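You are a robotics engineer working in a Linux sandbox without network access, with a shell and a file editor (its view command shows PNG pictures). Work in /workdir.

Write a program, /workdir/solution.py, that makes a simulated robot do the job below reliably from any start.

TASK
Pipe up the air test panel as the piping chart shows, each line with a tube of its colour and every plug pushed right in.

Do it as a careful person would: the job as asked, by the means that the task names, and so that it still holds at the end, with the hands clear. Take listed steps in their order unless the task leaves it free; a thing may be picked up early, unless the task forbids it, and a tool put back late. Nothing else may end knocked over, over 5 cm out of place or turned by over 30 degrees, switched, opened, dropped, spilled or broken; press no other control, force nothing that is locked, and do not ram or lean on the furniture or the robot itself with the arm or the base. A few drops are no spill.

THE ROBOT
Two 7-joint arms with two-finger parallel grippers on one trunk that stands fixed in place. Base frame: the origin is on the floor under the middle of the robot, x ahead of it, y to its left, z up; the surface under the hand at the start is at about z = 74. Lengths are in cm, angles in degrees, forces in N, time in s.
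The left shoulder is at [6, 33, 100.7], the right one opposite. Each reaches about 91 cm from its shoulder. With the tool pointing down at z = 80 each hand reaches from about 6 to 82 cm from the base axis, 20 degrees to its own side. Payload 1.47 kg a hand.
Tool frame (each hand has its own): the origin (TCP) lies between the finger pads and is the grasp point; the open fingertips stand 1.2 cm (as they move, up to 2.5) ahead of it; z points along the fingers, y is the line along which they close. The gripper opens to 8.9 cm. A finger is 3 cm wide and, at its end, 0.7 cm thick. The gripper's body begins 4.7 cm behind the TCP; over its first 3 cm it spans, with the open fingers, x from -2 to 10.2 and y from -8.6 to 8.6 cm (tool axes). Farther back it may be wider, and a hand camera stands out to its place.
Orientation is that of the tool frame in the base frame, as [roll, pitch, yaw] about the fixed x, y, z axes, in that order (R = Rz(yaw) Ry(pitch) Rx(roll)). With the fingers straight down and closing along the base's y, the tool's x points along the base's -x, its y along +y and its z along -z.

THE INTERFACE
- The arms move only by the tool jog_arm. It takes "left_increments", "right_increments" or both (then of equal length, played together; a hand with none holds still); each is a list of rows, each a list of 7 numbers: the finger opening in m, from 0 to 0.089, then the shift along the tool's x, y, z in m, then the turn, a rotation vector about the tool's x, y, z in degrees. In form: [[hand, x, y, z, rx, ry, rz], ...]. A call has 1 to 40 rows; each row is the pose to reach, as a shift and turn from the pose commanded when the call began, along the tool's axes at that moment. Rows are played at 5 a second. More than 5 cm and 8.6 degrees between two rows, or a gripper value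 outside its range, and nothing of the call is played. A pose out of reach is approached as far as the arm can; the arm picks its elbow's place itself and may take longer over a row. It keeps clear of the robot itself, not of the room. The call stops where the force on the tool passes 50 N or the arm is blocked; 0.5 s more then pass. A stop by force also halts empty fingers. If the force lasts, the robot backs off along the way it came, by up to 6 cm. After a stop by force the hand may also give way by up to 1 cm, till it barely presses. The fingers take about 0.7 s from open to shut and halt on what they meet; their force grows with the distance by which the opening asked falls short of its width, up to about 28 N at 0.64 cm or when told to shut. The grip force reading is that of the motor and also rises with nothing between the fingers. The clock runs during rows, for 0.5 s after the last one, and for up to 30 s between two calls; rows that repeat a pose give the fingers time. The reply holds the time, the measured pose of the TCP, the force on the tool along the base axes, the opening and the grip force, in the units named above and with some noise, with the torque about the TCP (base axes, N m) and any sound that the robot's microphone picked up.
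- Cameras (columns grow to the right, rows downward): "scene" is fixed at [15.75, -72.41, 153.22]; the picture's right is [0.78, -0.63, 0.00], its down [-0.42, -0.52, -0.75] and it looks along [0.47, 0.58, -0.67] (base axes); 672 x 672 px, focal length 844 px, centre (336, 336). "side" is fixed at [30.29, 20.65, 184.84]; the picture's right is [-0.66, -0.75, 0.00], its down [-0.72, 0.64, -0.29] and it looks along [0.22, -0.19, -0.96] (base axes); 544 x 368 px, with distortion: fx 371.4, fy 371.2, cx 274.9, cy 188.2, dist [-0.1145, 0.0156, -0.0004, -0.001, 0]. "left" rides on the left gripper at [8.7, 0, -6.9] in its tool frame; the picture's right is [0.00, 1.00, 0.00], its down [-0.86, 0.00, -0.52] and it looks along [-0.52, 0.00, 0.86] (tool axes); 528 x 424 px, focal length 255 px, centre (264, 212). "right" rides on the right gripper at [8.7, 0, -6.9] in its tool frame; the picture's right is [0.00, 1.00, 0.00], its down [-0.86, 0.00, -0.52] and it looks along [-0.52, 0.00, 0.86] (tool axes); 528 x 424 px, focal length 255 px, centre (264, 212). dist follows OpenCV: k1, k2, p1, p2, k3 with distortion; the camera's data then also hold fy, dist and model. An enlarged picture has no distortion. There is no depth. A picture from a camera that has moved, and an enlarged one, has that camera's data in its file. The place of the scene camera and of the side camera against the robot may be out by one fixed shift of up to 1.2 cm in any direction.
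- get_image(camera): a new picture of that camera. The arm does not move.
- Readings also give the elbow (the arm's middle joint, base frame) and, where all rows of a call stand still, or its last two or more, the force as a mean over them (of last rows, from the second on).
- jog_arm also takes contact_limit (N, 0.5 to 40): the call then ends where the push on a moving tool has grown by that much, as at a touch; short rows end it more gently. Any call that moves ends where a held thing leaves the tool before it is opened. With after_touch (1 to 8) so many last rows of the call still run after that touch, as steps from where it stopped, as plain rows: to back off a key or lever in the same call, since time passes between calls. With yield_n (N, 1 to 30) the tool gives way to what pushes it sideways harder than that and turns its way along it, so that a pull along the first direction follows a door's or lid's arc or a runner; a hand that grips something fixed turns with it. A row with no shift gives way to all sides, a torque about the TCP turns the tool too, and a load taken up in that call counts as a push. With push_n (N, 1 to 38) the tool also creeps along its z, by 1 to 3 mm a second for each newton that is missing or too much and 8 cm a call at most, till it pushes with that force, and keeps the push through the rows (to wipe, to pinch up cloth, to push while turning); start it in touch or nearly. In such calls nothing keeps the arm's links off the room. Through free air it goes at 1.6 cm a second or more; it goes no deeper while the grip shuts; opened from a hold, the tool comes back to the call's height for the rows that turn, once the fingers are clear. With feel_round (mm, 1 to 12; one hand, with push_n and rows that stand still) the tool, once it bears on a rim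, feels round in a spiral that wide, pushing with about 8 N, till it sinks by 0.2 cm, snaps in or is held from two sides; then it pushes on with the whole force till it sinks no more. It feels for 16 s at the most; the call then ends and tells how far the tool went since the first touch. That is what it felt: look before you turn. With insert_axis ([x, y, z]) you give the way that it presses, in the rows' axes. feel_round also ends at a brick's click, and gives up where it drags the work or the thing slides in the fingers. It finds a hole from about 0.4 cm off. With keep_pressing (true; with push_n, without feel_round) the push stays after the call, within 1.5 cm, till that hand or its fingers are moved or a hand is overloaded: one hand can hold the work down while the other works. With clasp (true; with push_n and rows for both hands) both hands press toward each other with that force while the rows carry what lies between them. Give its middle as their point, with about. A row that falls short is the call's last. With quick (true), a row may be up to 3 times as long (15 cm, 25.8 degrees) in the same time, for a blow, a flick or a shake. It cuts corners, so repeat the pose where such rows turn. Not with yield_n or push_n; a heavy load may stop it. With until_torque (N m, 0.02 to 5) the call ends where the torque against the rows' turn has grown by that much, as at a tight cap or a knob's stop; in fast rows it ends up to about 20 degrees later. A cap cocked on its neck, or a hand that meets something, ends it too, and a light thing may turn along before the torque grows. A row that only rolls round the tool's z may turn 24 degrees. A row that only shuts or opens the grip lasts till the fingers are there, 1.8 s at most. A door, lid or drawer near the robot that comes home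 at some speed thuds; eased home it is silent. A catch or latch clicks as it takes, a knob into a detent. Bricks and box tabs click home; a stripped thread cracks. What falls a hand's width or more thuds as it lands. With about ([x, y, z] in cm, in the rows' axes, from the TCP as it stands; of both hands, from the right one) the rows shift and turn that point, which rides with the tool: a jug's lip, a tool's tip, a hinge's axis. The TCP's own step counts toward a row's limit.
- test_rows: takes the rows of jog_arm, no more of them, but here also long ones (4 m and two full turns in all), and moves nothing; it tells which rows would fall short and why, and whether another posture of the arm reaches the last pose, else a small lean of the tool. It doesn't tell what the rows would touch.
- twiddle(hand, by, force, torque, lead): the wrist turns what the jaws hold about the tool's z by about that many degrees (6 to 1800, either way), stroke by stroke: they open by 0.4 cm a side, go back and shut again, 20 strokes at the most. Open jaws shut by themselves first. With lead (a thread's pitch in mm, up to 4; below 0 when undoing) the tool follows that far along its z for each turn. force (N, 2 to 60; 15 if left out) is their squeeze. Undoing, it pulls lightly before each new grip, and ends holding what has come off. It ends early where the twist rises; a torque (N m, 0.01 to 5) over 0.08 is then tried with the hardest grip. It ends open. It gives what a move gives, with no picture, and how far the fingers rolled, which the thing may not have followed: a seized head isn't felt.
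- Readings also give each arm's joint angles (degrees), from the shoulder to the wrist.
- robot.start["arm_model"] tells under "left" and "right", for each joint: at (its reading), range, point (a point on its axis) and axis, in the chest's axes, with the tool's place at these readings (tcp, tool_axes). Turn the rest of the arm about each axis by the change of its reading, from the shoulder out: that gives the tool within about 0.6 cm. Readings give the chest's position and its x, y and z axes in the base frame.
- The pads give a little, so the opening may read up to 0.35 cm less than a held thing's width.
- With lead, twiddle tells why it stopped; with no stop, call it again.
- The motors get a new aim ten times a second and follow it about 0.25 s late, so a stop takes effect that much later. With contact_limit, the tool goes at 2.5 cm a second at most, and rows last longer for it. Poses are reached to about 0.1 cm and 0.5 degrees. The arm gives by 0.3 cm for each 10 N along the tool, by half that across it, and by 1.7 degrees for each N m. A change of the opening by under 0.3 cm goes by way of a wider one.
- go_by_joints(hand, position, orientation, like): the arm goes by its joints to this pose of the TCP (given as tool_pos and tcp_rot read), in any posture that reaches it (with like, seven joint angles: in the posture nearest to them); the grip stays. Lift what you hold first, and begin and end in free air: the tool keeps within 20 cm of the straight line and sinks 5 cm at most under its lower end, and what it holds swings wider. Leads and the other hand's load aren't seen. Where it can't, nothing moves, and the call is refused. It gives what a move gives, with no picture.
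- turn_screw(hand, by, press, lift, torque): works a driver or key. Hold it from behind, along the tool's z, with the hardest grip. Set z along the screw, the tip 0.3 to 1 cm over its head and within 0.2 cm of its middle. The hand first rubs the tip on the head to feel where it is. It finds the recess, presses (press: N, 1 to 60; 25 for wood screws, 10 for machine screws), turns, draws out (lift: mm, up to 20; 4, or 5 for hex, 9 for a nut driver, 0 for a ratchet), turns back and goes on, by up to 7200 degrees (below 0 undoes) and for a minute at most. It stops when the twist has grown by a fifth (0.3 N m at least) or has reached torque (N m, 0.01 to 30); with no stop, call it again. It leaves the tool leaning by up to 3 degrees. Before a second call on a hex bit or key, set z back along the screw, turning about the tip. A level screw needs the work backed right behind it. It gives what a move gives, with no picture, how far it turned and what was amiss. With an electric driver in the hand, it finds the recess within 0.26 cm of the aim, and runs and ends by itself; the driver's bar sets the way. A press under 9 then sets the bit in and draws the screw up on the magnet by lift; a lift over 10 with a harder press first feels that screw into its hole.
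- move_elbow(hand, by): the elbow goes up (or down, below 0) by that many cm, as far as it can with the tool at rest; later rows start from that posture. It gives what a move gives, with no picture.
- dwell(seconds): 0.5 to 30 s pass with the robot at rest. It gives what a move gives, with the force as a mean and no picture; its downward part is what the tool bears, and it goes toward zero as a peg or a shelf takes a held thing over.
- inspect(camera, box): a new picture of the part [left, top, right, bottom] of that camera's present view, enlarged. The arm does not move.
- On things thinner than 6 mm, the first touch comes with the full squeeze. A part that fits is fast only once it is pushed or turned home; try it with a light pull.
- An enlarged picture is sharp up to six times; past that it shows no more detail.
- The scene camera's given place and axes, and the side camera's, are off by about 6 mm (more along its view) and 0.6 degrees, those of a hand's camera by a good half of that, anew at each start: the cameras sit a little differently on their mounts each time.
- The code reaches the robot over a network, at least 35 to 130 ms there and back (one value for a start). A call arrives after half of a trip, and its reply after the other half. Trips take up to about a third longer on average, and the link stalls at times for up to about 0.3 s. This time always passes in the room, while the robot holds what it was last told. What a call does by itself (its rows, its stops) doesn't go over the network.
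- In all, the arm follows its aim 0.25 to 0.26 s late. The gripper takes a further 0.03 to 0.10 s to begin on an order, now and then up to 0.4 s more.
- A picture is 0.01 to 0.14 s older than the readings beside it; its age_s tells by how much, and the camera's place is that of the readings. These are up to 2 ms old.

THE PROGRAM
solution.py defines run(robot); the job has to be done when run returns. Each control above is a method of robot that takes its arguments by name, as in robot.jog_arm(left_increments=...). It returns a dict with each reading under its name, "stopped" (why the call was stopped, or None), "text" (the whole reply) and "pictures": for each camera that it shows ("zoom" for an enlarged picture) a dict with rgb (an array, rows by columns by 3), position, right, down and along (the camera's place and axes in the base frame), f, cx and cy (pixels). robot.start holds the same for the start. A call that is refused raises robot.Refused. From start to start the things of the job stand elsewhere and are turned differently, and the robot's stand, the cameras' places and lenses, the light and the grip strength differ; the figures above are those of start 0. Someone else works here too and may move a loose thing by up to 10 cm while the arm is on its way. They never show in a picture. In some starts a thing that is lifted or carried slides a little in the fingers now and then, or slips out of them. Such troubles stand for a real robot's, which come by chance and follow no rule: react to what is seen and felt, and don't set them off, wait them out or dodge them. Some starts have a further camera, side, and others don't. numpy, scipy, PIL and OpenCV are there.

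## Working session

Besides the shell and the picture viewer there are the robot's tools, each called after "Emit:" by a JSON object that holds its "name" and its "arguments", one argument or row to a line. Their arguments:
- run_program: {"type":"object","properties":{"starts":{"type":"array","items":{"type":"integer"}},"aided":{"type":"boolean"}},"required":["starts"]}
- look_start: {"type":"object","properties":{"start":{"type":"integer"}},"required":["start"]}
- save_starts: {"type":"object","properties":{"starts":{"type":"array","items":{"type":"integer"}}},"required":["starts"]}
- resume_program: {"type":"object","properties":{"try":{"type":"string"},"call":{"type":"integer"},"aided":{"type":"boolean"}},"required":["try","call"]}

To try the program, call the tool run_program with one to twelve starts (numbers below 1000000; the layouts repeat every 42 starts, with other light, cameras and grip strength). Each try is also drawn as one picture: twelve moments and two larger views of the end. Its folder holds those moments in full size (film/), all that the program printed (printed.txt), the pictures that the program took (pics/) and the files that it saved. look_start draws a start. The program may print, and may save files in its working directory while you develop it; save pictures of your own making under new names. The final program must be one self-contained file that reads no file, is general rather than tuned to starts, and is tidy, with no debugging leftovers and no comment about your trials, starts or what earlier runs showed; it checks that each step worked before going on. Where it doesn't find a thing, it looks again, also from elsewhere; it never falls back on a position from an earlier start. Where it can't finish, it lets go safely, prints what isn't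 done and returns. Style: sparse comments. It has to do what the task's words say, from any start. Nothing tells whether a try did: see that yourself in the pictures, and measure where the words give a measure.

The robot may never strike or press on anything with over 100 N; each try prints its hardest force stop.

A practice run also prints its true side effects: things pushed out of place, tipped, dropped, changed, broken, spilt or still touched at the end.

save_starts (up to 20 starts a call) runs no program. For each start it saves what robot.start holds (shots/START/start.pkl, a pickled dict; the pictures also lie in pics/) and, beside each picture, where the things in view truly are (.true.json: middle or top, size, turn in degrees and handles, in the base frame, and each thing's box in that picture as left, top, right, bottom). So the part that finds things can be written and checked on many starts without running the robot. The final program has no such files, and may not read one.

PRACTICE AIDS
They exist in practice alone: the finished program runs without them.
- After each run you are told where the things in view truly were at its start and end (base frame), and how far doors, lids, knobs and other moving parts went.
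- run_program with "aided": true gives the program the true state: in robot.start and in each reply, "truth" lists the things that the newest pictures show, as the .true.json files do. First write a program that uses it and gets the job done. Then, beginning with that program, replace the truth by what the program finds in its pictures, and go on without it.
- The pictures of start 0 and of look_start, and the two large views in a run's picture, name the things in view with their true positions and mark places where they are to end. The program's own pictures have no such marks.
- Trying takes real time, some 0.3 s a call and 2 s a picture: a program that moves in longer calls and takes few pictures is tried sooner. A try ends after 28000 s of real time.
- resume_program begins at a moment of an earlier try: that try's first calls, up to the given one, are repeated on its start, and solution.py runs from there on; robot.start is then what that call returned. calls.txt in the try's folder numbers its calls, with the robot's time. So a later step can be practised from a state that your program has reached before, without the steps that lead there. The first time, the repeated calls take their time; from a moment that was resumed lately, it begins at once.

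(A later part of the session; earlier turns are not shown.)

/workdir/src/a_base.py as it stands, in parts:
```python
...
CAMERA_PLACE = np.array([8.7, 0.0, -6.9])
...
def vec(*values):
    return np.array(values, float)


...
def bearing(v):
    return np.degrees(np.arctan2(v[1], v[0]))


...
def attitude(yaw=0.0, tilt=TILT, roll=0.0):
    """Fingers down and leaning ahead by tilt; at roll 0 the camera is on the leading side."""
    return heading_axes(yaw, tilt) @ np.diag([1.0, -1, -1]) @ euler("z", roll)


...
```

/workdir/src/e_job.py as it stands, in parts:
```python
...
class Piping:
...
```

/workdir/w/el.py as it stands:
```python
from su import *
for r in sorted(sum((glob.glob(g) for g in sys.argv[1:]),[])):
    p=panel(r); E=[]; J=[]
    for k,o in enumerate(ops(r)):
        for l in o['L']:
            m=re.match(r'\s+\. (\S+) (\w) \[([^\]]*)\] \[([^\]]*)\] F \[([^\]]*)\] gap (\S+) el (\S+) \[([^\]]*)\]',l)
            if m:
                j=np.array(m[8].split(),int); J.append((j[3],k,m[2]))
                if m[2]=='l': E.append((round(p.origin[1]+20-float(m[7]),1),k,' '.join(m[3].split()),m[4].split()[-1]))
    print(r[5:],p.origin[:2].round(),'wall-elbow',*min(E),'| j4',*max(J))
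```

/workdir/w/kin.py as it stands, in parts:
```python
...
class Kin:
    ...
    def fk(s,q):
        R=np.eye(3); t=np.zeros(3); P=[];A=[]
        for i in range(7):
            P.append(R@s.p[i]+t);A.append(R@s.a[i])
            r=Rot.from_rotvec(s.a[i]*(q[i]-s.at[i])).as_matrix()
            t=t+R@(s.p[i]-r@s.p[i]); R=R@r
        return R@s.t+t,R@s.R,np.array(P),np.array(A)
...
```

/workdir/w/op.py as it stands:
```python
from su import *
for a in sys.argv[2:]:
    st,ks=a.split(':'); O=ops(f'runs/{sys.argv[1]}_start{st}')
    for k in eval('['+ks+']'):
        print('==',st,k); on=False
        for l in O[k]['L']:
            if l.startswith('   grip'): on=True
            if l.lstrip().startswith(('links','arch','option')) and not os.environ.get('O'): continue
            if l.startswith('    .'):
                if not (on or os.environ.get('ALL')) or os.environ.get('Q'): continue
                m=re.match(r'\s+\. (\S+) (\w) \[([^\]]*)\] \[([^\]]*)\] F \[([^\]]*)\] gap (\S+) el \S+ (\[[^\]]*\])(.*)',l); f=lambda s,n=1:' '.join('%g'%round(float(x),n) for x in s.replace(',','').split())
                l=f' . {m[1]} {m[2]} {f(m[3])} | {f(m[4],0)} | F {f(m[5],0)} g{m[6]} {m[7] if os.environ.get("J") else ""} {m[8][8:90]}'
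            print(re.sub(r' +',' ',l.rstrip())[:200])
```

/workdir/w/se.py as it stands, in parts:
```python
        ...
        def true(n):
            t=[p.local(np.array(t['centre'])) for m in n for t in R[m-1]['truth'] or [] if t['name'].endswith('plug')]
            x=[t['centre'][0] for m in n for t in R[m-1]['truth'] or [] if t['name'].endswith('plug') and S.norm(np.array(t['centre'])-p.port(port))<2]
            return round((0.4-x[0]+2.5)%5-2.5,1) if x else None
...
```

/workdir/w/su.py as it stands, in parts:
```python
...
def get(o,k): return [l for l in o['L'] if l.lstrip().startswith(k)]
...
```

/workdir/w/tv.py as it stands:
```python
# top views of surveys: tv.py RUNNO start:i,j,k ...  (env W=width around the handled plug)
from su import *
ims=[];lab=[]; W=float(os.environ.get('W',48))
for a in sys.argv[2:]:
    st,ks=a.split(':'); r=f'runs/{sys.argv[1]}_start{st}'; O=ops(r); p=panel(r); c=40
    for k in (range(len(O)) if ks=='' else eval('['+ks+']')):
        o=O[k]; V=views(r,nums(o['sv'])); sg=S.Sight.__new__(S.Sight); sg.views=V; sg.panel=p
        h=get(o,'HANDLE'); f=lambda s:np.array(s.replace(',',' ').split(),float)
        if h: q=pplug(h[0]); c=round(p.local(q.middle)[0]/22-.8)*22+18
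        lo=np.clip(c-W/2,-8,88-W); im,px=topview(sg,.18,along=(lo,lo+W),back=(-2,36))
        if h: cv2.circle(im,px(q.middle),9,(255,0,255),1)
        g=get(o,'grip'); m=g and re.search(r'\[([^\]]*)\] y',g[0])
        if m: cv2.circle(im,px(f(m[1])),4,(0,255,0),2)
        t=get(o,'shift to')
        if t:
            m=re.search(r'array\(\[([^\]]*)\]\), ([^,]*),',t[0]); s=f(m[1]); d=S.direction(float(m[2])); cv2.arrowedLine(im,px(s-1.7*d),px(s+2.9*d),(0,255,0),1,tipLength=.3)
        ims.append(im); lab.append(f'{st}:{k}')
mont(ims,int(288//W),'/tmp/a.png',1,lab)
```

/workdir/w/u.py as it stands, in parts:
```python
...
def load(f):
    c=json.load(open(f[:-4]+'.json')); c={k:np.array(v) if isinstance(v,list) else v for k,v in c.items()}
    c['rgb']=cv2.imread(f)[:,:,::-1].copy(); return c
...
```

View /tmp/a.png

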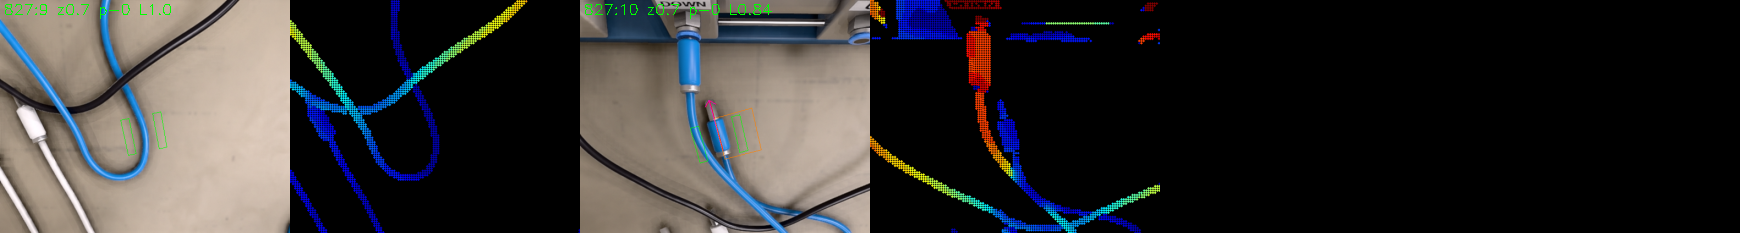

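```bash
cd /workdir && W=41 ./py w/tv.py 023 1044:7,8,9,10,11,12,20 784:6,7,8,9,10,19,21 741:20,21,22,23,24,26,27; Q=1 ./py w/op.py 023 1044:8,9,10,11,12 784:7,8,9,10,19,20 | grep -v -e CLOSE -e nudge -e pinched -e ' gap' | cut -c1-200
```

```text
== 1044 8
HANDLE 570.2 <yellow [ 50.17 -22.66 74.71] y-59.0 p0.0 L0.83> EJECTOR VAC right tries 0
 fitted <yellow [ 50.18 -22.59 74.71] y-57.9 p-0.0 L0.90> []
 direct <sleeve DIRECT right [ 50.02 -22.33 74.71] y-58 t15.0 open2.9 a-0.3 rooms[1.95 1.95] entry[0.85 0.53] c1.8>
 grip <sleeve DIRECT right [ 50.02 -22.33 74.71] y-58 t15.0 open2.9 a-0.3 rooms[1.95 1.95] entry[0.85 0.53] c1.8>
 down [-0.06 -0.07 -0.02] [ 0.14 0.17 -0.01]
SETBACK <run_path>.Setback: the tube caught on the way
== 1044 9
HANDLE 610.6 <yellow [ 55.98 -19.87 74.71] y-35.8 p0.0 L0.68> EJECTOR VAC right tries 1
 fitted <yellow [ 55.89 -19.73 74.71] y-31.5 p-0.0 L0.84> []
 direct <sleeve DIRECT right [ 55.89 -19.73 74.71] y-31 t30.0 open2.9 a0.0 rooms[1.95 1.95] entry[-1.31 -2.13] c4.9>
 grip <sleeve DIRECT right [ 55.89 -19.73 74.71] y-31 t30.0 open2.9 a0.0 rooms[1.95 1.95] entry[-1.31 -2.13] c4.9>
SETBACK <run_path>.Setback: the hand did not reach the plug
 HOOKED [-4.1 -3.8 -1.9]
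== 1044 10
HANDLE 642.4 <yellow [ 55.94 -19.74 74.71] y-36.5 p0.0 L0.69> EJECTOR VAC right tries 2
 fitted <yellow [ 55.92 -19.69 74.71] y-31.2 p-0.0 L0.71> []
 direct <sleeve DIRECT right [ 55.92 -19.69 74.71] y-31 t30.0 open2.9 a0.0 rooms[1.95 1.95] entry[-1.04 -1.71] c6.6>
 grip <sleeve DIRECT right [ 55.92 -19.69 74.71] y-31 t30.0 open2.9 a0.0 rooms[1.95 1.95] entry[-1.04 -1.71] c6.6>
 down [0.27 0.59 0.21] [-5.1 -5.54 3.56]
SETBACK <run_path>.Setback: the fingers do not hold the sleeve
 HOOKED [-3.8 -3.7 -2.9]
== 1044 11
HANDLE 683.7 <yellow [ 57.28 -18.79 74.71] y-27.4 p0.0 L0.69> EJECTOR VAC right tries 3
 fitted <yellow [ 57.11 -18.75 74.71] y-28.7 p-0.0 L0.76> []
 direct <sleeve DIRECT right [ 57.11 -18.75 74.71] y-29 t30.0 open2.9 a0.0 rooms[1.95 1.95] entry[-2.96 -1.23] c6.3>
 grip <sleeve DIRECT right [ 57.11 -18.75 74.71] y-29 t30.0 open2.9 a0.0 rooms[1.95 1.95] entry[-2.96 -1.23] c6.3>
SETBACK <run_path>.Setback: the hand did not reach the plug
 HOOKED [-6.4 -2.1 -2.1]
== 1044 12
HANDLE 715.7 <yellow [ 57.15 -18.89 74.71] y-25.3 p0.0 L0.75> EJECTOR VAC right tries 4
 fitted <yellow [ 57.11 -18.74 74.71] y-28.4 p-0.0 L0.78> []
 direct <sleeve DIRECT right [ 57.11 -18.74 74.71] y-28 t30.0 open2.9 a0.0 rooms[1.95 1.95] entry[-2.95 -1.25] c9.3>
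 grip <sleeve DIRECT right [ 57.11 -18.74 74.71] y-28 t30.0 open2.9 a0.0 rooms[1.95 1.95] entry[-2.95 -1.25] c9.3>
SETBACK <run_path>.Setback: the hand did not reach the plug
 HOOKED [-6.3 -2.7 -2.3]
== 784 7
HANDLE 504.3 <yellow [ 54.4 -37.59 74.65] y-38.2 p0.0 L1.00> EJECTOR VAC right tries 0
 fitted <yellow [ 54.35 -37.64 74.75] y-37.4 p-4.4 L1.00> []
 direct None
 other <tube shift right [ 40.67 -39.41 74.77] y21 t0.0 open2.1 a-16.1 rooms[1.95 1.95] entry[0. 0.] c18.4>
 grip <tube shift right [ 40.67 -39.41 74.77] y21 t0.0 open2.1 a-16.1 rooms[1.95 1.95] entry[0. 0.] c18.4>
 down [ 0.02 0. -0.02] [-0.83 0.49 1.97]
 shift to [ 36.66 -40. 76.12] (array([ 50.01, -36.52, 74.65]), -30.115589636376278, 13.25138341500924, 14.750770033747852)
 HOOKED [ 6.1 2.6 -3.5]
== 784 8
HANDLE 545.6 <yellow [ 52.76 -36.47 74.65] y-28.0 p0.0 L1.00> EJECTOR VAC right tries 1
 fitted <yellow [ 52.83 -36.55 74.65] y-27.4 p-0.0 L1.00> []
 direct None
 other <tube shift right [ 40.25 -39.73 74.32] y39 t0.0 open2.1 a-14.7 rooms[1.95 1.95] entry[0. 0.] c18.9>
 grip <tube shift right [ 40.25 -39.73 74.32] y39 t0.0 open2.1 a-14.7 rooms[1.95 1.95] entry[0. 0.] c18.9>
 down [-0.04 0.02 -0.03] [-0.35 0.13 0.61]
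 shift to [ 37.04 -43.21 76.57] (array([ 49.99, -44.02, 74.65]), -45.11558963637628, 10.884276810211134, 16.071357937008315)
 HOOKED [ 3.8 2.6 -1.7]
== 784 9
HANDLE 584.2 <yellow [ 46.88 -28.3 74.65] y15.0 p0.0 L0.87> EJECTOR VAC right tries 2
 fitted <yellow [ 46.92 -28.38 74.65] y14.4 p-0.0 L0.82> []
 direct <sleeve DIRECT right [ 46.92 -28.38 74.65] y14 t30.0 open2.9 a0.0 rooms[1.95 1.75] entry[-3.76 0.58] c6.4>
 grip <sleeve DIRECT right [ 46.92 -28.38 74.65] y14 t30.0 open2.9 a0.0 rooms[1.95 1.75] entry[-3.76 0.58] c6.4>
 down [-0.03 -0.01 -0.02] [-0.42 1.06 1.97]
SETBACK <run_path>.Setback: the tube caught as it was lifted
 HOOKED [ 4.7 -0.1 -2.8]
== 784 10
HANDLE 629.8 <yellow [ 45.34 -28.6 74.65] y37.0 p0.0 L0.89> EJECTOR VAC right tries 3
 fitted <yellow [ 45.39 -28.64 74.65] y34.8 p-0.0 L0.81> []
 direct <sleeve DIRECT right [ 45.14 -28.81 74.65] y35 t15.0 open2.4 a-0.3 rooms[1.95 0.45] entry[-1.55 1.36] c10.0>
 other <tube shift right [ 41.09 -33.16 74.55] y74 t0.0 open2.0 a-6.3 rooms[1.95 1.53] entry[0. 0.] c15.3>
 grip <tube shift right [ 41.09 -33.16 74.55] y74 t0.0 open2.0 a-6.3 rooms[1.95 1.53] entry[0. 0.] c15.3>
 down [-0.04 0.03 -0.02] [0.08 0. 0.03]
 shift to [ 30.58 -32.98 76.35] (array([ 36.51, -34.99, 74.65]), -30.115589636376278, 8.333333333333334, 10.736066264695825)
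== 784 19
HANDLE 1151.3 <yellow [ 46.98 -36.9 74.65] y-3.7 p0.0 L0.58> EJECTOR VAC right tries 4
 fitted <yellow [ 46.94 -36.87 74.65] y-6.6 p0.0 L0.64> []
 direct <sleeve DIRECT right [ 46.64 -36.83 74.65] y-7 t15.0 open2.3 a-0.3 rooms[0.7 1.95] entry[3.15 1.14] c9.6>
 grip <sleeve DIRECT right [ 46.64 -36.83 74.65] y-7 t15.0 open2.3 a-0.3 rooms[0.7 1.95] entry[3.15 1.14] c9.6>
 down [0.22 0.05 0.23] [4.87 1.72 2.89]
SETBACK <run_path>.Setback: a finger landed on something
 HOOKED [ 3.4 2.1 -2. ]
== 784 20
HANDLE 1246.1 <yellow [ 45.34 -36.69 74.65] y-22.1 p0.0 L0.73> EJECTOR VAC right tries 5
 fitted <yellow [ 45.41 -36.68 74.65] y-19.6 p0.0 L0.54> []
 direct <sleeve DIRECT right [ 45.13 -36.58 74.65] y-20 t15.0 open2.0 a-0.3 rooms[0.42 1.22] entry[3.33 0.41] c13.2>
 other <tube shift right [ 39.47 -35.65 74.4 ] y17 t0.0 open2.1 a-6.3 rooms[1.95 1.95] entry[0. 0.] c9.3>
 grip <tube shift right [ 39.47 -35.65 74.4 ] y17 t0.0 open2.1 a-6.3 rooms[1.95 1.95] entry[0. 0.] c9.3>
 down [-0.13 -0.01 0.01] [-0.14 0.21 0.21]
 shift to [ 38.63 -43.86 76.5 ] (array([ 42.48, -48.5 , 74.65]), -60.11558963637628, 3.6190904507268566, 6.582481558123527)
```

View /tmp/a.png

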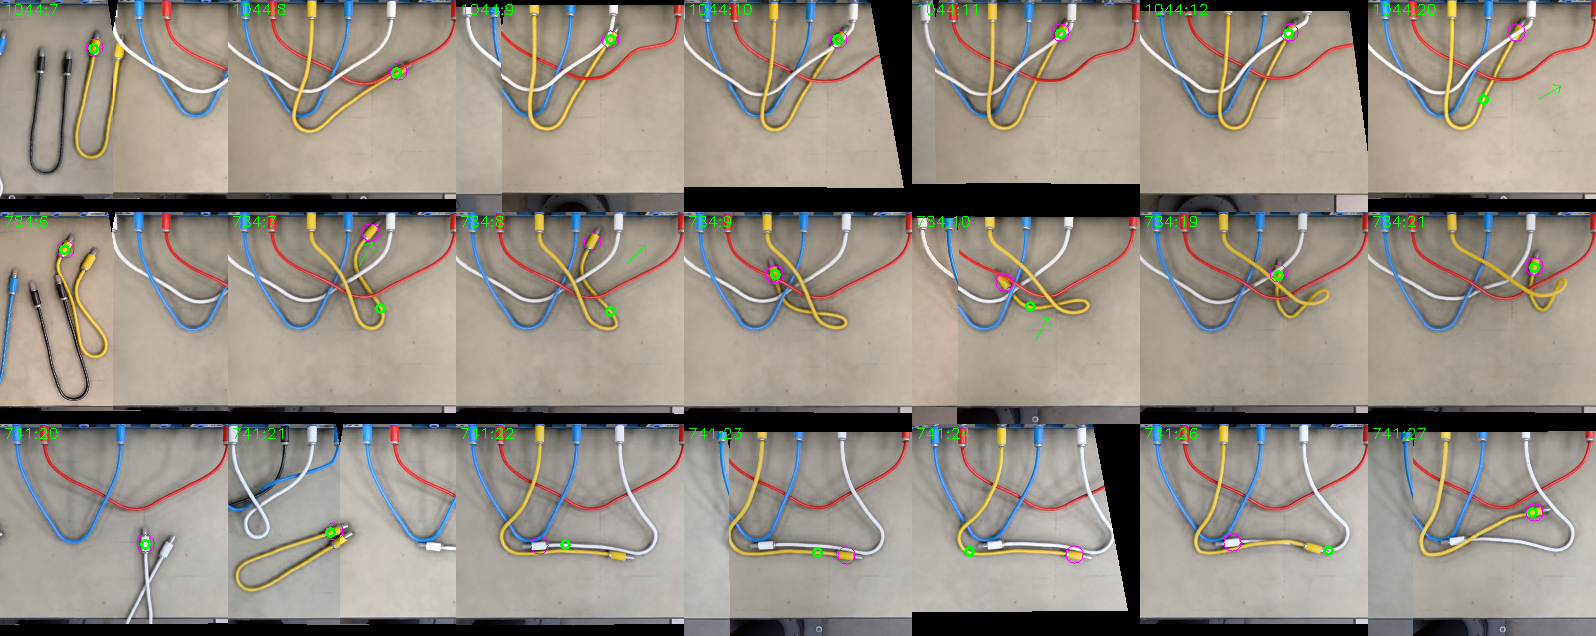

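```bash
cd /workdir; ./py w/op.py 023 1044:8 | grep -v -e CLOSE -e links | cut -c1-150 | tail -22; Q=1 O=1 ./py w/op.py 023 741:21 | grep -e links -e option | cut -c1-170
```

```text
HANDLE 570.2 <yellow [ 50.17 -22.66 74.71] y-59.0 p0.0 L0.83> EJECTOR VAC right tries 0
 fitted <yellow [ 50.18 -22.59 74.71] y-57.9 p-0.0 L0.90> []
 direct <sleeve DIRECT right [ 50.02 -22.33 74.71] y-58 t15.0 open2.9 a-0.3 rooms[1.95 1.95] entry[0.85 0.53] c1.8>
 grip <sleeve DIRECT right [ 50.02 -22.33 74.71] y-58 t15.0 open2.9 a-0.3 rooms[1.95 1.95] entry[0.85 0.53] c1.8>
 . 582.0 r 50.5 -21.3 85 | 180 -15 -58 | F 0 -1 0 g0.29
 . 585.6 r 49.6 -22 78.7 | 180 -15 -58 | F 0 0 1 g0.29
 . 586.8 r 49.6 -21.9 78.6 | 180 -15 -58 | F -0 0 0 g2.86
 . 589.1 r 49.6 -21.9 76.9 | 180 -15 -58 | F 0 0 -0 g2.86
 down [-0.06 -0.07 -0.02] [ 0.14 0.17 -0.01]
 . 591.2 r 49.6 -21.8 76.9 | 180 -15 -58 | F -0 0 -0 g1.4
 pinched 1.4
 . 592.7 r 49.6 -21.8 76.9 | 180 -15 -58 | F 0 -0 0 g1.4
 gap 1.4
 . 596.6 r 50.5 -21.4 84.1 | 180 -15 -58 | F 0 -0 -3 g1.4
 . 599.3 r 53.3 -23.8 84.2 | -180 -15 -23 | F 0 4 -2 g1.4 'stopped': "stopped in row 6 (right hand): the force on the tool changed by as muc
SETBACK <run_path>.Setback: the tube caught on the way
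 . 602.5 r 49.8 -24.7 84.4 | -179 -15 -46 | F 3 6 -4 g1.4 'stopped': "stopped in row 7 (right hand): the force on the tool changed by as muc
 . 604.2 r 49.8 -24.6 84.4 | -179 -15 -46 | F 1 3 -2 g2.63
 . 605.1 r 49.6 -24.9 85 | -180 -15 -45 | F 2 4 -2 g2.63
 . 608.9 r 49.5 -25.1 93 | -180 -15 -46 | F -0 -1 0 g8.91
 . 610.6 r 34.1 -22.5 111.9 | 180 -17 0 | F -0 1 0 g8.91
 . 611.9 l 34.1 22.4 111.9 | -180 -17 -0 | F -0 -0 0 g8.83
 links <white [ 35.99 -21.99 74.65] y85.6 p0.0 L0.54> [25.9]
 links <white GATE OPEN y-0.2 p0.0 L1.00> [29.7]
 links <yellow [37.13 -5.09 74.65] y-59.0 p0.0 L1.00> [0.9]
 links <yellow [38.78 -4.07 74.65] y-72.0 p0.0 L1.00> [0.8]
 option 9.8 <yellow [38.78 -4.07 74.65] y-72.0 p0.0 L1.00> CUP (2.8, array([ 2.79, 8.03, 11.39])) <sleeve DIRECT right [38.54 -3.31 74.65] y-72 t15.0 open2.4 a-0.8 rooms[
 option 10.6 <yellow [37.13 -5.09 74.65] y-59.0 p0.0 L1.00> EJECTOR VAC (11.6, array([20.91, 22.79, 11.63])) <sleeve DIRECT right [36.98 -4.83 74.65] y-59 t15.0 open2.3 a
```

```bash
cd /workdir && grep -l "pop" runs/*/log.txt | head -20; for f in $(grep -l "pop" runs/*/log.txt | head -8); do echo $f; grep -B2 -m1 "'pop\|pop'" $f | cut -c1-170; done; grep -c "caught" runs/02[03]*/log.txt runs/01[89]*/log.txt | grep -v ':0'
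```

```text
runs/012_start0/log.txt
runs/012_start17/log.txt
runs/012_start21/log.txt
runs/012_start7/log.txt
runs/016_start1/log.txt
runs/016_start8/log.txt
runs/012_start0/log.txt
    . 73.1 l [63.76  6.02 81.  ] [179.9, -14.1, 0.0] F [-2.39 -0.8  -5.67] gap 1.39 el 22.89 [ 30  35  -4 100  -8  33  33] 
   nudge [1.66 0.02 0.02] [-2.39 -0.8  -5.67] 1.39 
    . 74.9 l [54.88  6.01 80.78] [-180.0, -14.5, 0.1] F [ 0.5  0.6 -1.4] gap 1.26 el 23.71 [ 36  23  -6 120 -12  26  41] EXTRA {'heard': 'pop'}
runs/012_start17/log.txt
    . 288.6 r [ 58.87 -45.92  80.88] [179.6, -14.2, -0.8] F [ 1.34 -6.49 -6.59] gap 1.41 el -32.33 [ 10  22 -24 124  27  24 -34] 
   nudge [ 1.67 -0.05 -0.01] [ 1.34 -6.49 -6.59] 1.41 
    . 290.6 r [ 49.93 -45.9   80.72] [-180.0, -14.7, -0.2] F [-0.3 -0.2 -0.2] gap 1.41 el -33.55 [ 10   9 -25 142  26  17 -38] EXTRA {'heard': 'pop'}
runs/012_start21/log.txt
    . 121.2 r [ 63.62 -33.57  81.14] [-179.8, -29.7, 0.2] F [-2.16  2.87  0.03] gap 1.35 el -36.26 [-15  24   9 128 -36  -1  29] 
   nudge [2.17 0.02 0.22] [-2.16  2.87  0.03] 1.35 
    . 123.0 r [ 54.81 -33.61  81.  ] [-180.0, -29.8, 0.0] F [0.6 0.6 0.7] gap 1.35 el -33.6 [  2  13 -11 146 -40 -10  33] EXTRA {'heard': 'pop'}
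runs/012_start7/log.txt
    . 127.3 r [ 58.15 -33.62  81.23] [-179.8, -29.8, 0.2] F [-2.25  4.19 -2.16] gap 1.36 el -36.16 [-15  17   5 136 -56  -5  46] 
   nudge [1.65 0.01 0.17] [-2.25  4.19 -2.16] 1.36 
    . 129.1 r [ 49.9  -33.64  81.23] [-180.0, -29.9, -0.1] F [ 1.3 -0.3 -0.4] gap 0.16 el -31.56 [ 36   9 -49 153 -53 -15  45] EXTRA {'heard': 'pop'}
runs/016_start1/log.txt
   option 13.0 <black [65.62  2.55 74.67] y34.4 p0.0 L0.85> VALVE IN 7 None
HANDLE 822.0 <blue [ 62.25 -15.64  74.67] y50.4 p0.0 L1.00> VALVE D right tries 2
    . 828.7 l [ 32.09  35.99 107.99] [-179.8, -14.9, 0.0] F [-0.3 -0.5 -1.3] gap 8.83 el 29.65 [ -8 -56   0 145   2  77  -9] EXTRA {'heard': 'pop'}
runs/016_start8/log.txt
    . 444.0 r [40.82 -9.68 85.12] [179.5, -1.0, 30.9] F [ 3.3  1.2 -0.5] gap 4.97 el -30.02 [ 35   0  -1 138  -1  41   4] 
    . 445.2 r [41.3  -9.33 90.8 ] [-179.7, -1.4, 32.3] F [ 15.3   8.5 -12. ] gap 8.71 el -31.56 [ 35  -5  -1 133   0  50   1] 
    . 446.2 r [ 41.24 -12.01  92.95] [-179.1, -2.2, 28.0] F [-12.4  -8.6  -5.2] gap 8.33 el -33.05 [ 34 -10  -3 135   0  53   2] EXTRA {'stopped': 'stopped (right hand): 
runs/020_start526/log.txt:1
runs/023_start1044/log.txt:1
runs/023_start784/log.txt:1
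runs/019_start1/log.txt:2
runs/019_start8/log.txt:5
```

```bash
cd /workdir && ./py w/el.py 'runs/023_*' | cut -c1-200; J=1 ./py w/op.py 023 784:17 | grep -v -e nudge -e links | cut -c1-170 | head -50
```

```text
023_start1001 [71. 34.] wall-elbow 17.6 14 36.01 28.09 108.01 0.0 | j4 166 1 r
023_start1044 [61. 49.] wall-elbow 28.4 8 34.12 22.45 111.93 -0.1 | j4 173 16 l
023_start569 [56. 49.] wall-elbow 24.5 10 35.78 20.18 114.1 9.2 | j4 177 12 l
023_start612 [61. 44.] wall-elbow 27.4 12 46.21 40.03 114.15 -6.3 | j4 175 12 l
023_start655 [61. 39.] wall-elbow 12.0 13 54.56 30.61 107.85 0.0 | j4 172 7 r
023_start698 [66. 34.] wall-elbow 17.6 6 63.91 34.5 80.78 0.1 | j4 171 13 l
023_start741 [56. 34.] wall-elbow 10.0 14 36.64 27.61 114.26 -3.8 | j4 176 14 l
023_start784 [56. 29.] wall-elbow 6.8 17 35.54 15.49 104.93 -0.3 | j4 175 4 r
023_start827 [71. 44.] wall-elbow 24.7 2 68.8 44.48 80.94 0.2 | j4 169 15 l
023_start870 [66. 44.] wall-elbow 23.3 2 63.76 35.46 80.92 0.3 | j4 168 10 r
023_start913 [71. 39.] wall-elbow 20.4 3 67.74 39.6 80.43 -0.1 | j4 169 6 r
023_start956 [61. 34.] wall-elbow 14.9 12 39.29 19.84 114.11 -11.5 | j4 172 3 l
== 784 17
HANDLE 1064.7 <white [49.2 16.88 74.65] y-17.6 p0.0 L0.88> VALVE A left tries 0
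 ELBOW 7.748246672508174
 ELBOW 7.938246672508171
 ELBOW 7.938246672508171
 ELBOW 6.788246672508173
 ELBOW 6.788246672508173
 ELBOW 6.788246672508173
 ELBOW 7.348246672508175
 ELBOW 7.348246672508175
 ELBOW 7.348246672508175
CLOSE [134, 133, 132] [49.2 16.88 74.65]
 fitted <white [49.24 16.82 74.65] y-17.2 p-0.0 L0.82> [('white plug', [49.8, 16.6, 74.7], -107.0, 90)]
 direct <sleeve DIRECT left [48.95 16.91 74.65] y-17 t15.0 open2.9 a-0.3 rooms[1.95 1.95] entry[ 0.18 -1.1 ] c1.9>
 grip <sleeve DIRECT left [48.95 16.91 74.65] y-17 t15.0 open2.9 a-0.3 rooms[1.95 1.95] entry[ 0.18 -1.1 ] c1.9>
 . 1084.0 r 32 -36 108 | 180 -15 0 | F -0 0 -0 g8.85 [ -8 -56 0 145 2 77 -9]
 . 1085.3 l 48.6 16.1 84.9 | -180 -15 -17 | F -0 1 -0 g0.28 [ 34 1 -12 143 -3 22 8]
 . 1088.9 l 48.3 17.2 78.5 | -180 -15 -17 | F 1 -0 -0 g0.21 [ 31 11 -10 146 3 9 2]
 . 1089.9 l 48.3 17.1 78.5 | -180 -15 -17 | F -0 -1 -0 g2.85 [ 31 10 -10 146 3 9 2]
 . 1092.0 l 48.5 17.2 76.9 | -180 -15 -17 | F 1 -1 2 g2.85 [ 30 14 -8 145 4 6 1]
 down [0.13 0.13 0.05] [ 1.26 -1.2 1.5 ]
 . 1094.1 l 48.5 17.3 76.9 | 180 -15 -17 | F 1 -0 2 g1.4 [ 29 14 -7 145 5 6 0]
 pinched 1.4
 . 1095.2 l 48.4 17.2 76.9 | -180 -15 -17 | F 1 0 3 g1.4 [ 29 14 -7 145 5 6 0]
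 gap 1.4
 . 1110.8 l 49.5 10.7 108.4 | -180 -22 -0 | F -0 -0 -0 g1.4 [ 66 -15 -30 117 -24 59 44]
 . 1113.7 l 48.3 10.8 114.2 | -180 -15 -0 | F 0 0 -1 g1.4 [ 70 -12 -33 102 -16 76 38]
 LAY 2 (19.400000000000002, 7.199999999999999) 4.5
 . 1116.9 l 49.3 -1.9 114.1 | -180 -15 -50 | F -0 0 -0 g1.4 [ 67 5 -31 87 6 74 -15]
 . 1121.1 l 47.4 3.7 88.1 | -180 -15 -0 | F -1 0 -1 g1.4 [ 73 8 -36 128 -9 34 45]
 . 1126.4 l 51 -3.4 80.8 | -180 -15 -0 | F -0 -1 0 g1.4 [ 66 29 -26 114 4 29 41]
 HELD ready 135 tip [54.86 -3.36 78.59] [('white plug', [52.6, -3.4, 78.7], -90.0, 91)]
 . 1128.0 l 52 -3.4 81.1 | -180 -15 -0 | F 0 0 0 g1.4 [ 65 30 -26 112 4 30 40]
 . 1129.2 l 52 -3.4 81 | -180 -15 -0 | F -0 -0 0 g1.4 [ 65 30 -26 112 4 30 40]
 . 1130.6 l 52.5 -3.5 81 | -180 -15 -0 | F -1 0 1 g1.4 [ 64 31 -26 111 5 30 39]
 . 1132.0 l 52.7 -3.4 81 | -180 -15 -0 | F -3 0 1 g1.4 [ 64 31 -25 110 5 30 39]
 . 1133.3 l 53 -3.4 81 | -180 -15 -0 | F -4 1 1 g1.4 [ 64 31 -25 110 5 31 39]
 . 1134.7 l 53.3 -3.4 81 | -180 -15 -0 | F -6 1 1 g1.4 [ 63 32 -25 109 5 32 38]
 . 1136.1 l 53.4 -3.4 81 | -179 -14 -0 | F -11 1 1 g1.4 [ 62 32 -25 108 5 32 38]
 . 1137.5 l 53.9 -3.4 81 | -180 -14 -1 | F -10 1 -1 g1.4 [ 62 32 -24 107 6 32 37] 'heard': 'snap'}
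 . 1138.8 l 53.9 -3.5 81 | -179 -14 -1 | F -18 3 1 g1.4 [ 61 33 -24 106 6 34 37]
 . 1140.6 l 53.9 -3.4 81 | -180 -15 -0 | F 1 -3 -3 g1.4 [ 62 32 -25 108 5 31 37]
 . 1141.8 l 53.9 -3.4 81 | -180 -15 -0 | F 3 -3 -3 g1.4 [ 62 32 -25 108 5 31 38]
 . 1143.0 l 53.9 -3.4 81 | -180 -15 -0 | F 5 -2 -3 g1.4 [ 62 32 -25 108 5 30 38]
 PUSHED snap True depth 1.62 pull -5.3 [1.62 0.02 0.02]
 . 1144.1 l 53.9 -3.4 81 | -180 -15 -0 | F 2 -0 -0 g1.4 [ 62 32 -25 108 5 31 38]
 PLUGGED VALVE A
 . 1145.3 l 53.8 -3.4 81 | -180 -15 -0 | F 0 0 -0 g2.56 [ 62 32 -25 108 5 31 38]
 . 1146.5 l 53.8 -3.4 85 | -180 -15 -0 | F -1 0 -1 g2.56 [ 64 28 -26 107 3 36 39]
 . 1148.2 l 53.9 -3.4 93 | -180 -15 -0 | F -0 -0 -0 g8.83 [ 65 21 -28 103 0 47 39]
```

```bash
cd /workdir && grep -B14 -A24 "HANDLE 1064.7" runs/023_start784/log.txt | grep -e ' \. ' -e ELBOW -e HANDLE | cut -c1-190; grep -B3 -A3 "el 44\.\|el 43\." runs/023_start741/log.txt | cut -c1-150 | head -30; cat w/kin.py | head -30
```

```text
HANDLE 1064.7 <white [49.2  16.88 74.65] y-17.6 p0.0 L0.88> VALVE A left tries 0
   ELBOW 7.748246672508174
    . 1068.2 l [ 33.87  12.53 112.14] [179.9, -13.8, -0.2] F [ 0.1  0.2 -0.2] gap 8.86 el 41.53 [ 44 -34  -1 125 -10  78  44] EXTRA {'left hand out of reach, approached as far as the arm can
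   ELBOW 7.938246672508171
    . 1069.1 l [ 33.87  12.53 112.14] [179.9, -13.8, -0.2] F [0.5 0.4 0. ] gap 8.86 el 41.53 [ 44 -34  -1 125 -10  78  44] EXTRA {'left hand out of reach, approached as far as the arm can': 
   ELBOW 7.938246672508171
    . 1070.0 l [ 33.87  12.53 112.14] [179.9, -13.8, -0.2] F [ 0.5 -0.2 -0.7] gap 8.86 el 41.53 [ 44 -34  -1 125 -10  78  44] EXTRA {'left hand out of reach, approached as far as the arm can
    . 1071.0 l [ 35.54  15.49 104.93] [-179.9, -17.0, -0.3] F [-0.4 -0.1  0.3] gap 8.86 el 42.68 [ 42 -38  -4 141 -14  64  43] 
   ELBOW 6.788246672508173
    . 1071.8 l [ 35.54  15.5  104.91] [-179.9, -17.1, -0.3] F [ 0.3 -0.1 -0.4] gap 8.86 el 42.68 [ 42 -39  -4 141 -14  64  43] EXTRA {'left hand out of reach, approached as far as the arm ca
   ELBOW 6.788246672508173
    . 1072.7 l [ 35.55  15.5  104.9 ] [-179.8, -17.1, -0.3] F [-1.  -0.8  0.2] gap 8.86 el 42.68 [ 42 -39  -4 141 -14  64  43] EXTRA {'left hand out of reach, approached as far as the arm ca
   ELBOW 6.788246672508173
    . 1073.6 l [ 35.55  15.5  104.9 ] [-179.8, -17.1, -0.3] F [-1.3  0.4  0.9] gap 8.86 el 42.68 [ 42 -39  -4 141 -14  64  43] EXTRA {'left hand out of reach, approached as far as the arm ca
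    . 1074.6 l [37.49 18.51 97.73] [-179.8, -20.2, -0.2] F [ 0.   0.1 -0.3] gap 8.86 el 42.12 [ 37 -39  -7 154 -20  49  42] 
   ELBOW 7.348246672508175
    . 1075.4 l [37.45 18.46 97.73] [-179.7, -20.3, -0.3] F [-0.5 -0.8  0.5] gap 8.86 el 42.12 [ 37 -39  -7 154 -20  48  42] EXTRA {'left hand out of reach, approached as far as the arm can':
   ELBOW 7.348246672508175
    . 1076.3 l [37.45 18.46 97.73] [-179.7, -20.3, -0.3] F [0.1 0.3 1.2] gap 8.86 el 42.12 [ 37 -39  -7 154 -20  48  42] EXTRA {'left hand out of reach, approached as far as the arm can': 'r
   ELBOW 7.348246672508175
    . 1077.2 l [37.45 18.46 97.73] [-179.7, -20.3, -0.3] F [ 0.4 -0.3  0.2] gap 8.86 el 42.12 [ 37 -39  -7 154 -20  48  42] EXTRA {'left hand out of reach, approached as far as the arm can':
    . 1078.2 l [39.33 21.39 90.6 ] [-179.6, -23.4, -0.3] F [ 0.1 -0.2  0.3] gap 8.86 el 39.16 [ 30 -32  -9 164 -28  29  43] 
    . 1079.1 l [40.27 22.87 87.01] [-179.8, -24.9, -0.2] F [ 0.3 -0.2 -0.4] gap 8.86 el 36.66 [ 22 -25  -8 167 -36  16  47] 
    . 1080.0 l [40.3  18.85 86.97] [-179.7, -24.9, -0.1] F [ 0.2  0.  -0.9] gap 8.86 el 35.63 [ 24 -21  -2 163 -35  17  54] 
    . 1081.1 l [40.24 10.86 86.95] [-179.7, -24.9, -0.2] F [ 0.6 -0.1 -0.3] gap 8.86 el 32.7 [ 26 -12  10 154 -36  21  67] 
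   pinched 1.38
    . 907.4 l [36.79 27.6  76.91] [-179.7, -20.1, -3.7] F [ 0.3  -0.06  0.16] gap 1.38 el 33.65 [ -16    0   11  159 -114   -3  106] 
   gap 1.38
    . 923.0 l [ 36.64  27.61 114.26] [-179.7, -20.1, -3.8] F [1.3 0.4 0.1] gap 1.38 el 44.42 [ 34 -49 -12 132 -17  78  22] 
   LAY 2 (19.4, 7.199999999999999) None
   ELBOW 10.029934306379111
    . 924.4 l [ 36.68  27.7  114.23] [-180.0, -20.0, -3.7] F [-0.3 -0.5 -0.4] gap 1.38 el 40.18 [ 21 -48  -5 133  -8  75  14] EXTRA {'left hand out of
import numpy as np, pickle
from scipy.spatial.transform import Rotation as Rot
class Kin:
    def __init__(s,m,chest):
        s.at=np.radians(m['at']); s.rng=np.radians(m['range']); s.p=np.array(m['point'])+chest; s.a=np.array(m['axis']); s.a/=np.linalg.norm(s.a,axis=1)[:,None]
        s.t=np.array(m['tcp'])+chest; s.R=np.array(m['tool_axes']).T
    def fk(s,q):
        R=np.eye(3); t=np.zeros(3); P=[];A=[]
        for i in range(7):
            P.append(R@s.p[i]+t);A.append(R@s.a[i])
            r=Rot.from_rotvec(s.a[i]*(q[i]-s.at[i])).as_matrix()
            t=t+R@(s.p[i]-r@s.p[i]); R=R@r
        return R@s.t+t,R@s.R,np.array(P),np.array(A)
    def ik(s,p,R,q=None):
        q=s.at.copy() if q is None else q.copy()
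        for it in range(150):
            t,r,P,A=s.fk(q)
            e=np.r_[p-t,30*Rot.from_matrix(R@r.T).as_rotvec()]
            if np.linalg.norm(e)<.02: break
            J=np.vstack([np.cross(A,t-P).T,30*A.T])
            d=J.T@np.linalg.solve(J@J.T+4*np.eye(6),e); d*=min(1,.2/np.abs(d).max())
            q=np.clip(q+d,s.rng[:,0],s.rng[:,1])
        return q,np.linalg.norm(e)
if __name__=='__main__':
  for st in (0,1,7,16,39):
    d=pickle.load(open(f'shots/{st}/start.pkl','rb'))
    print(st,d['chest position'],d['left_tool_pos'],d['right_tool_pos'],d['left_tcp_rot'],d['arm_model']['left']['point'][0],d['pictures']['left']['f'],d['pictures']['left']['rgb'].shape,d['pictures']['left'].keys(),d['pictures'].keys())
  d=pickle.load(open('shots/0/start.pkl','rb'))
  k=Kin(d['arm_model']['left'],np.array(d['chest position']))
  for tilt in (0,10,15,20,30,45):
```

```bash
cd /workdir && ./py - <<'EOF'
import pickle,json,glob,numpy as np
from kin import Kin
from su import *
from S import *
from scipy.optimize import least_squares
from collections import defaultdict
st=defaultdict(list)
for s in range(42):
    try:
        T=json.load(open(glob.glob(f'shots/{s}/pics/*scene.true.json')[0]))
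    except Exception as e: print(s,e); continue
    T=T if isinstance(T,list) else T.get('things',T)
    p=[t for t in T if 'panel' in t['name']]
    if p: st[tuple(np.round(p[0].get('centre',p[0].get('top'))[:2]).astype(int))].append(s)
for k in sorted(st): print(k,st[k])
d=pickle.load(open('shots/0/start.pkl','rb')); k=Kin(d['arm_model']['left'],np.array(d['chest position']))
print(np.degrees(k.rng).round())
def near(p,R,like):
    like=np.radians(like)
    def f(q):
        t,r,P,A=k.fk(q); return np.r_[10*(t-p),300*Rotation.from_matrix(R@r.T).as_rotvec(),q-like]
    q=least_squares(f,like).x; return q,k.fk(q)[2][3]
for ox,oy in ((56.3,29.5),(61.3,29.5)):
  for aside,back in Piping.SURVEYS:
    R=attitude(0,14+back/2); p=vec(ox-15.5-back,oy-17-aside,121)-R@CAMERA_PLACE
    w=p-24.7*R[:,2]-vec(6,33,100.7); sw=bearing(w)
    out=[]
    for l0,l2 in ((-sw,0),(-sw-25,15),(-sw-45,30)):
        q,e=near(p,R,[l0,10,l2,125,0,35,-sw]); out.append((round(e[1],1),np.degrees(q).round().astype(int).tolist()))
    print(ox,aside,back,w.round(),*out)
EOF
```

```text
[[-175.  175.]
 [-116.  118.]
 [-175.  175.]
 [  -3.  181.]
 [-175.  175.]
 [ -95.  178.]
 [-175.  175.]]
56.3 0 0 [ 22. -20.  35.] (40.3, [39, -34, 2, 125, -8, 78, 42]) (37.1, [24, -35, 12, 125, -1, 77, 35]) (34.3, [13, -37, 20, 125, 5, 77, 30])
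56.3 10 5 [ 16. -30.  35.] (39.2, [57, -25, 3, 119, -13, 77, 62]) (37.3, [40, -26, 16, 120, -7, 76, 56]) (35.4, [27, -29, 26, 120, -1, 76, 51])
56.3 -10 -4 [ 27. -10.  36.] (37.3, [20, -36, 1, 126, -4, 79, 21]) (33.4, [6, -37, 10, 126, 3, 79, 14]) (30.0, [-6, -39, 17, 126, 9, 79, 8])
56.3 6 -5 [ 28. -26.  36.] (35.4, [41, -18, 2, 112, -7, 78, 44]) (33.4, [23, -19, 17, 112, -2, 77, 39]) (31.4, [8, -21, 28, 112, 3, 77, 35])
56.3 -6 7 [ 14. -14.  35.] (46.1, [40, -54, 2, 137, -10, 83, 42]) (42.4, [29, -54, 8, 138, -3, 82, 35]) (39.1, [20, -56, 13, 138, 2, 82, 28])
56.3 -12 2 [20. -8. 35.] (39.7, [21, -51, 1, 135, -5, 81, 22]) (35.3, [9, -51, 8, 136, 2, 81, 14]) (31.6, [-1, -53, 13, 135, 8, 82, 8])
56.3 12 0 [ 22. -32.  35.] (35.3, [53, -16, 2, 111, -11, 77, 57]) (33.8, [34, -17, 18, 111, -6, 76, 52]) (32.2, [18, -19, 30, 111, -1, 76, 48])
61.3 0 0 [ 27. -20.  35.] (37.4, [34, -26, 2, 120, -8, 75, 37]) (34.5, [18, -27, 14, 120, -1, 74, 31]) (31.8, [5, -29, 23, 120, 5, 75, 26])
61.3 10 5 [ 21. -30.  35.] (36.8, [51, -20, 3, 116, -13, 75, 56]) (34.9, [33, -21, 17, 116, -7, 74, 51]) (33.0, [18, -23, 28, 116, -1, 73, 46])
61.3 -10 -4 [ 32. -10.  36.] (35.5, [17, -27, 1, 120, -3, 76, 18]) (32.0, [1, -28, 13, 120, 3, 76, 12]) (29.0, [-12, -30, 22, 120, 9, 76, 7])
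61.3 6 -5 [ 33. -26.  36.] (33.0, [38, -10, 1, 105, -7, 77, 40]) (31.6, [18, -11, 19, 105, -3, 76, 37]) (30.2, [1, -13, 33, 105, 1, 76, 34])
61.3 -6 7 [ 19. -14.  35.] (42.2, [33, -46, 2, 134, -8, 77, 35]) (38.4, [20, -47, 10, 135, -1, 76, 28]) (35.1, [11, -48, 15, 135, 5, 77, 22])
61.3 -12 2 [25. -8. 35.] (37.4, [17, -41, 1, 131, -4, 76, 18]) (33.2, [4, -42, 9, 131, 3, 76, 11]) (29.7, [-7, -44, 16, 131, 9, 77, 5])
61.3 12 0 [ 27. -32.  35.] (32.9, [48, -10, 1, 106, -11, 76, 51]) (31.8, [28, -11, 19, 106, -7, 75, 48]) (30.6, [11, -13, 34, 106, -3, 75, 45])
```

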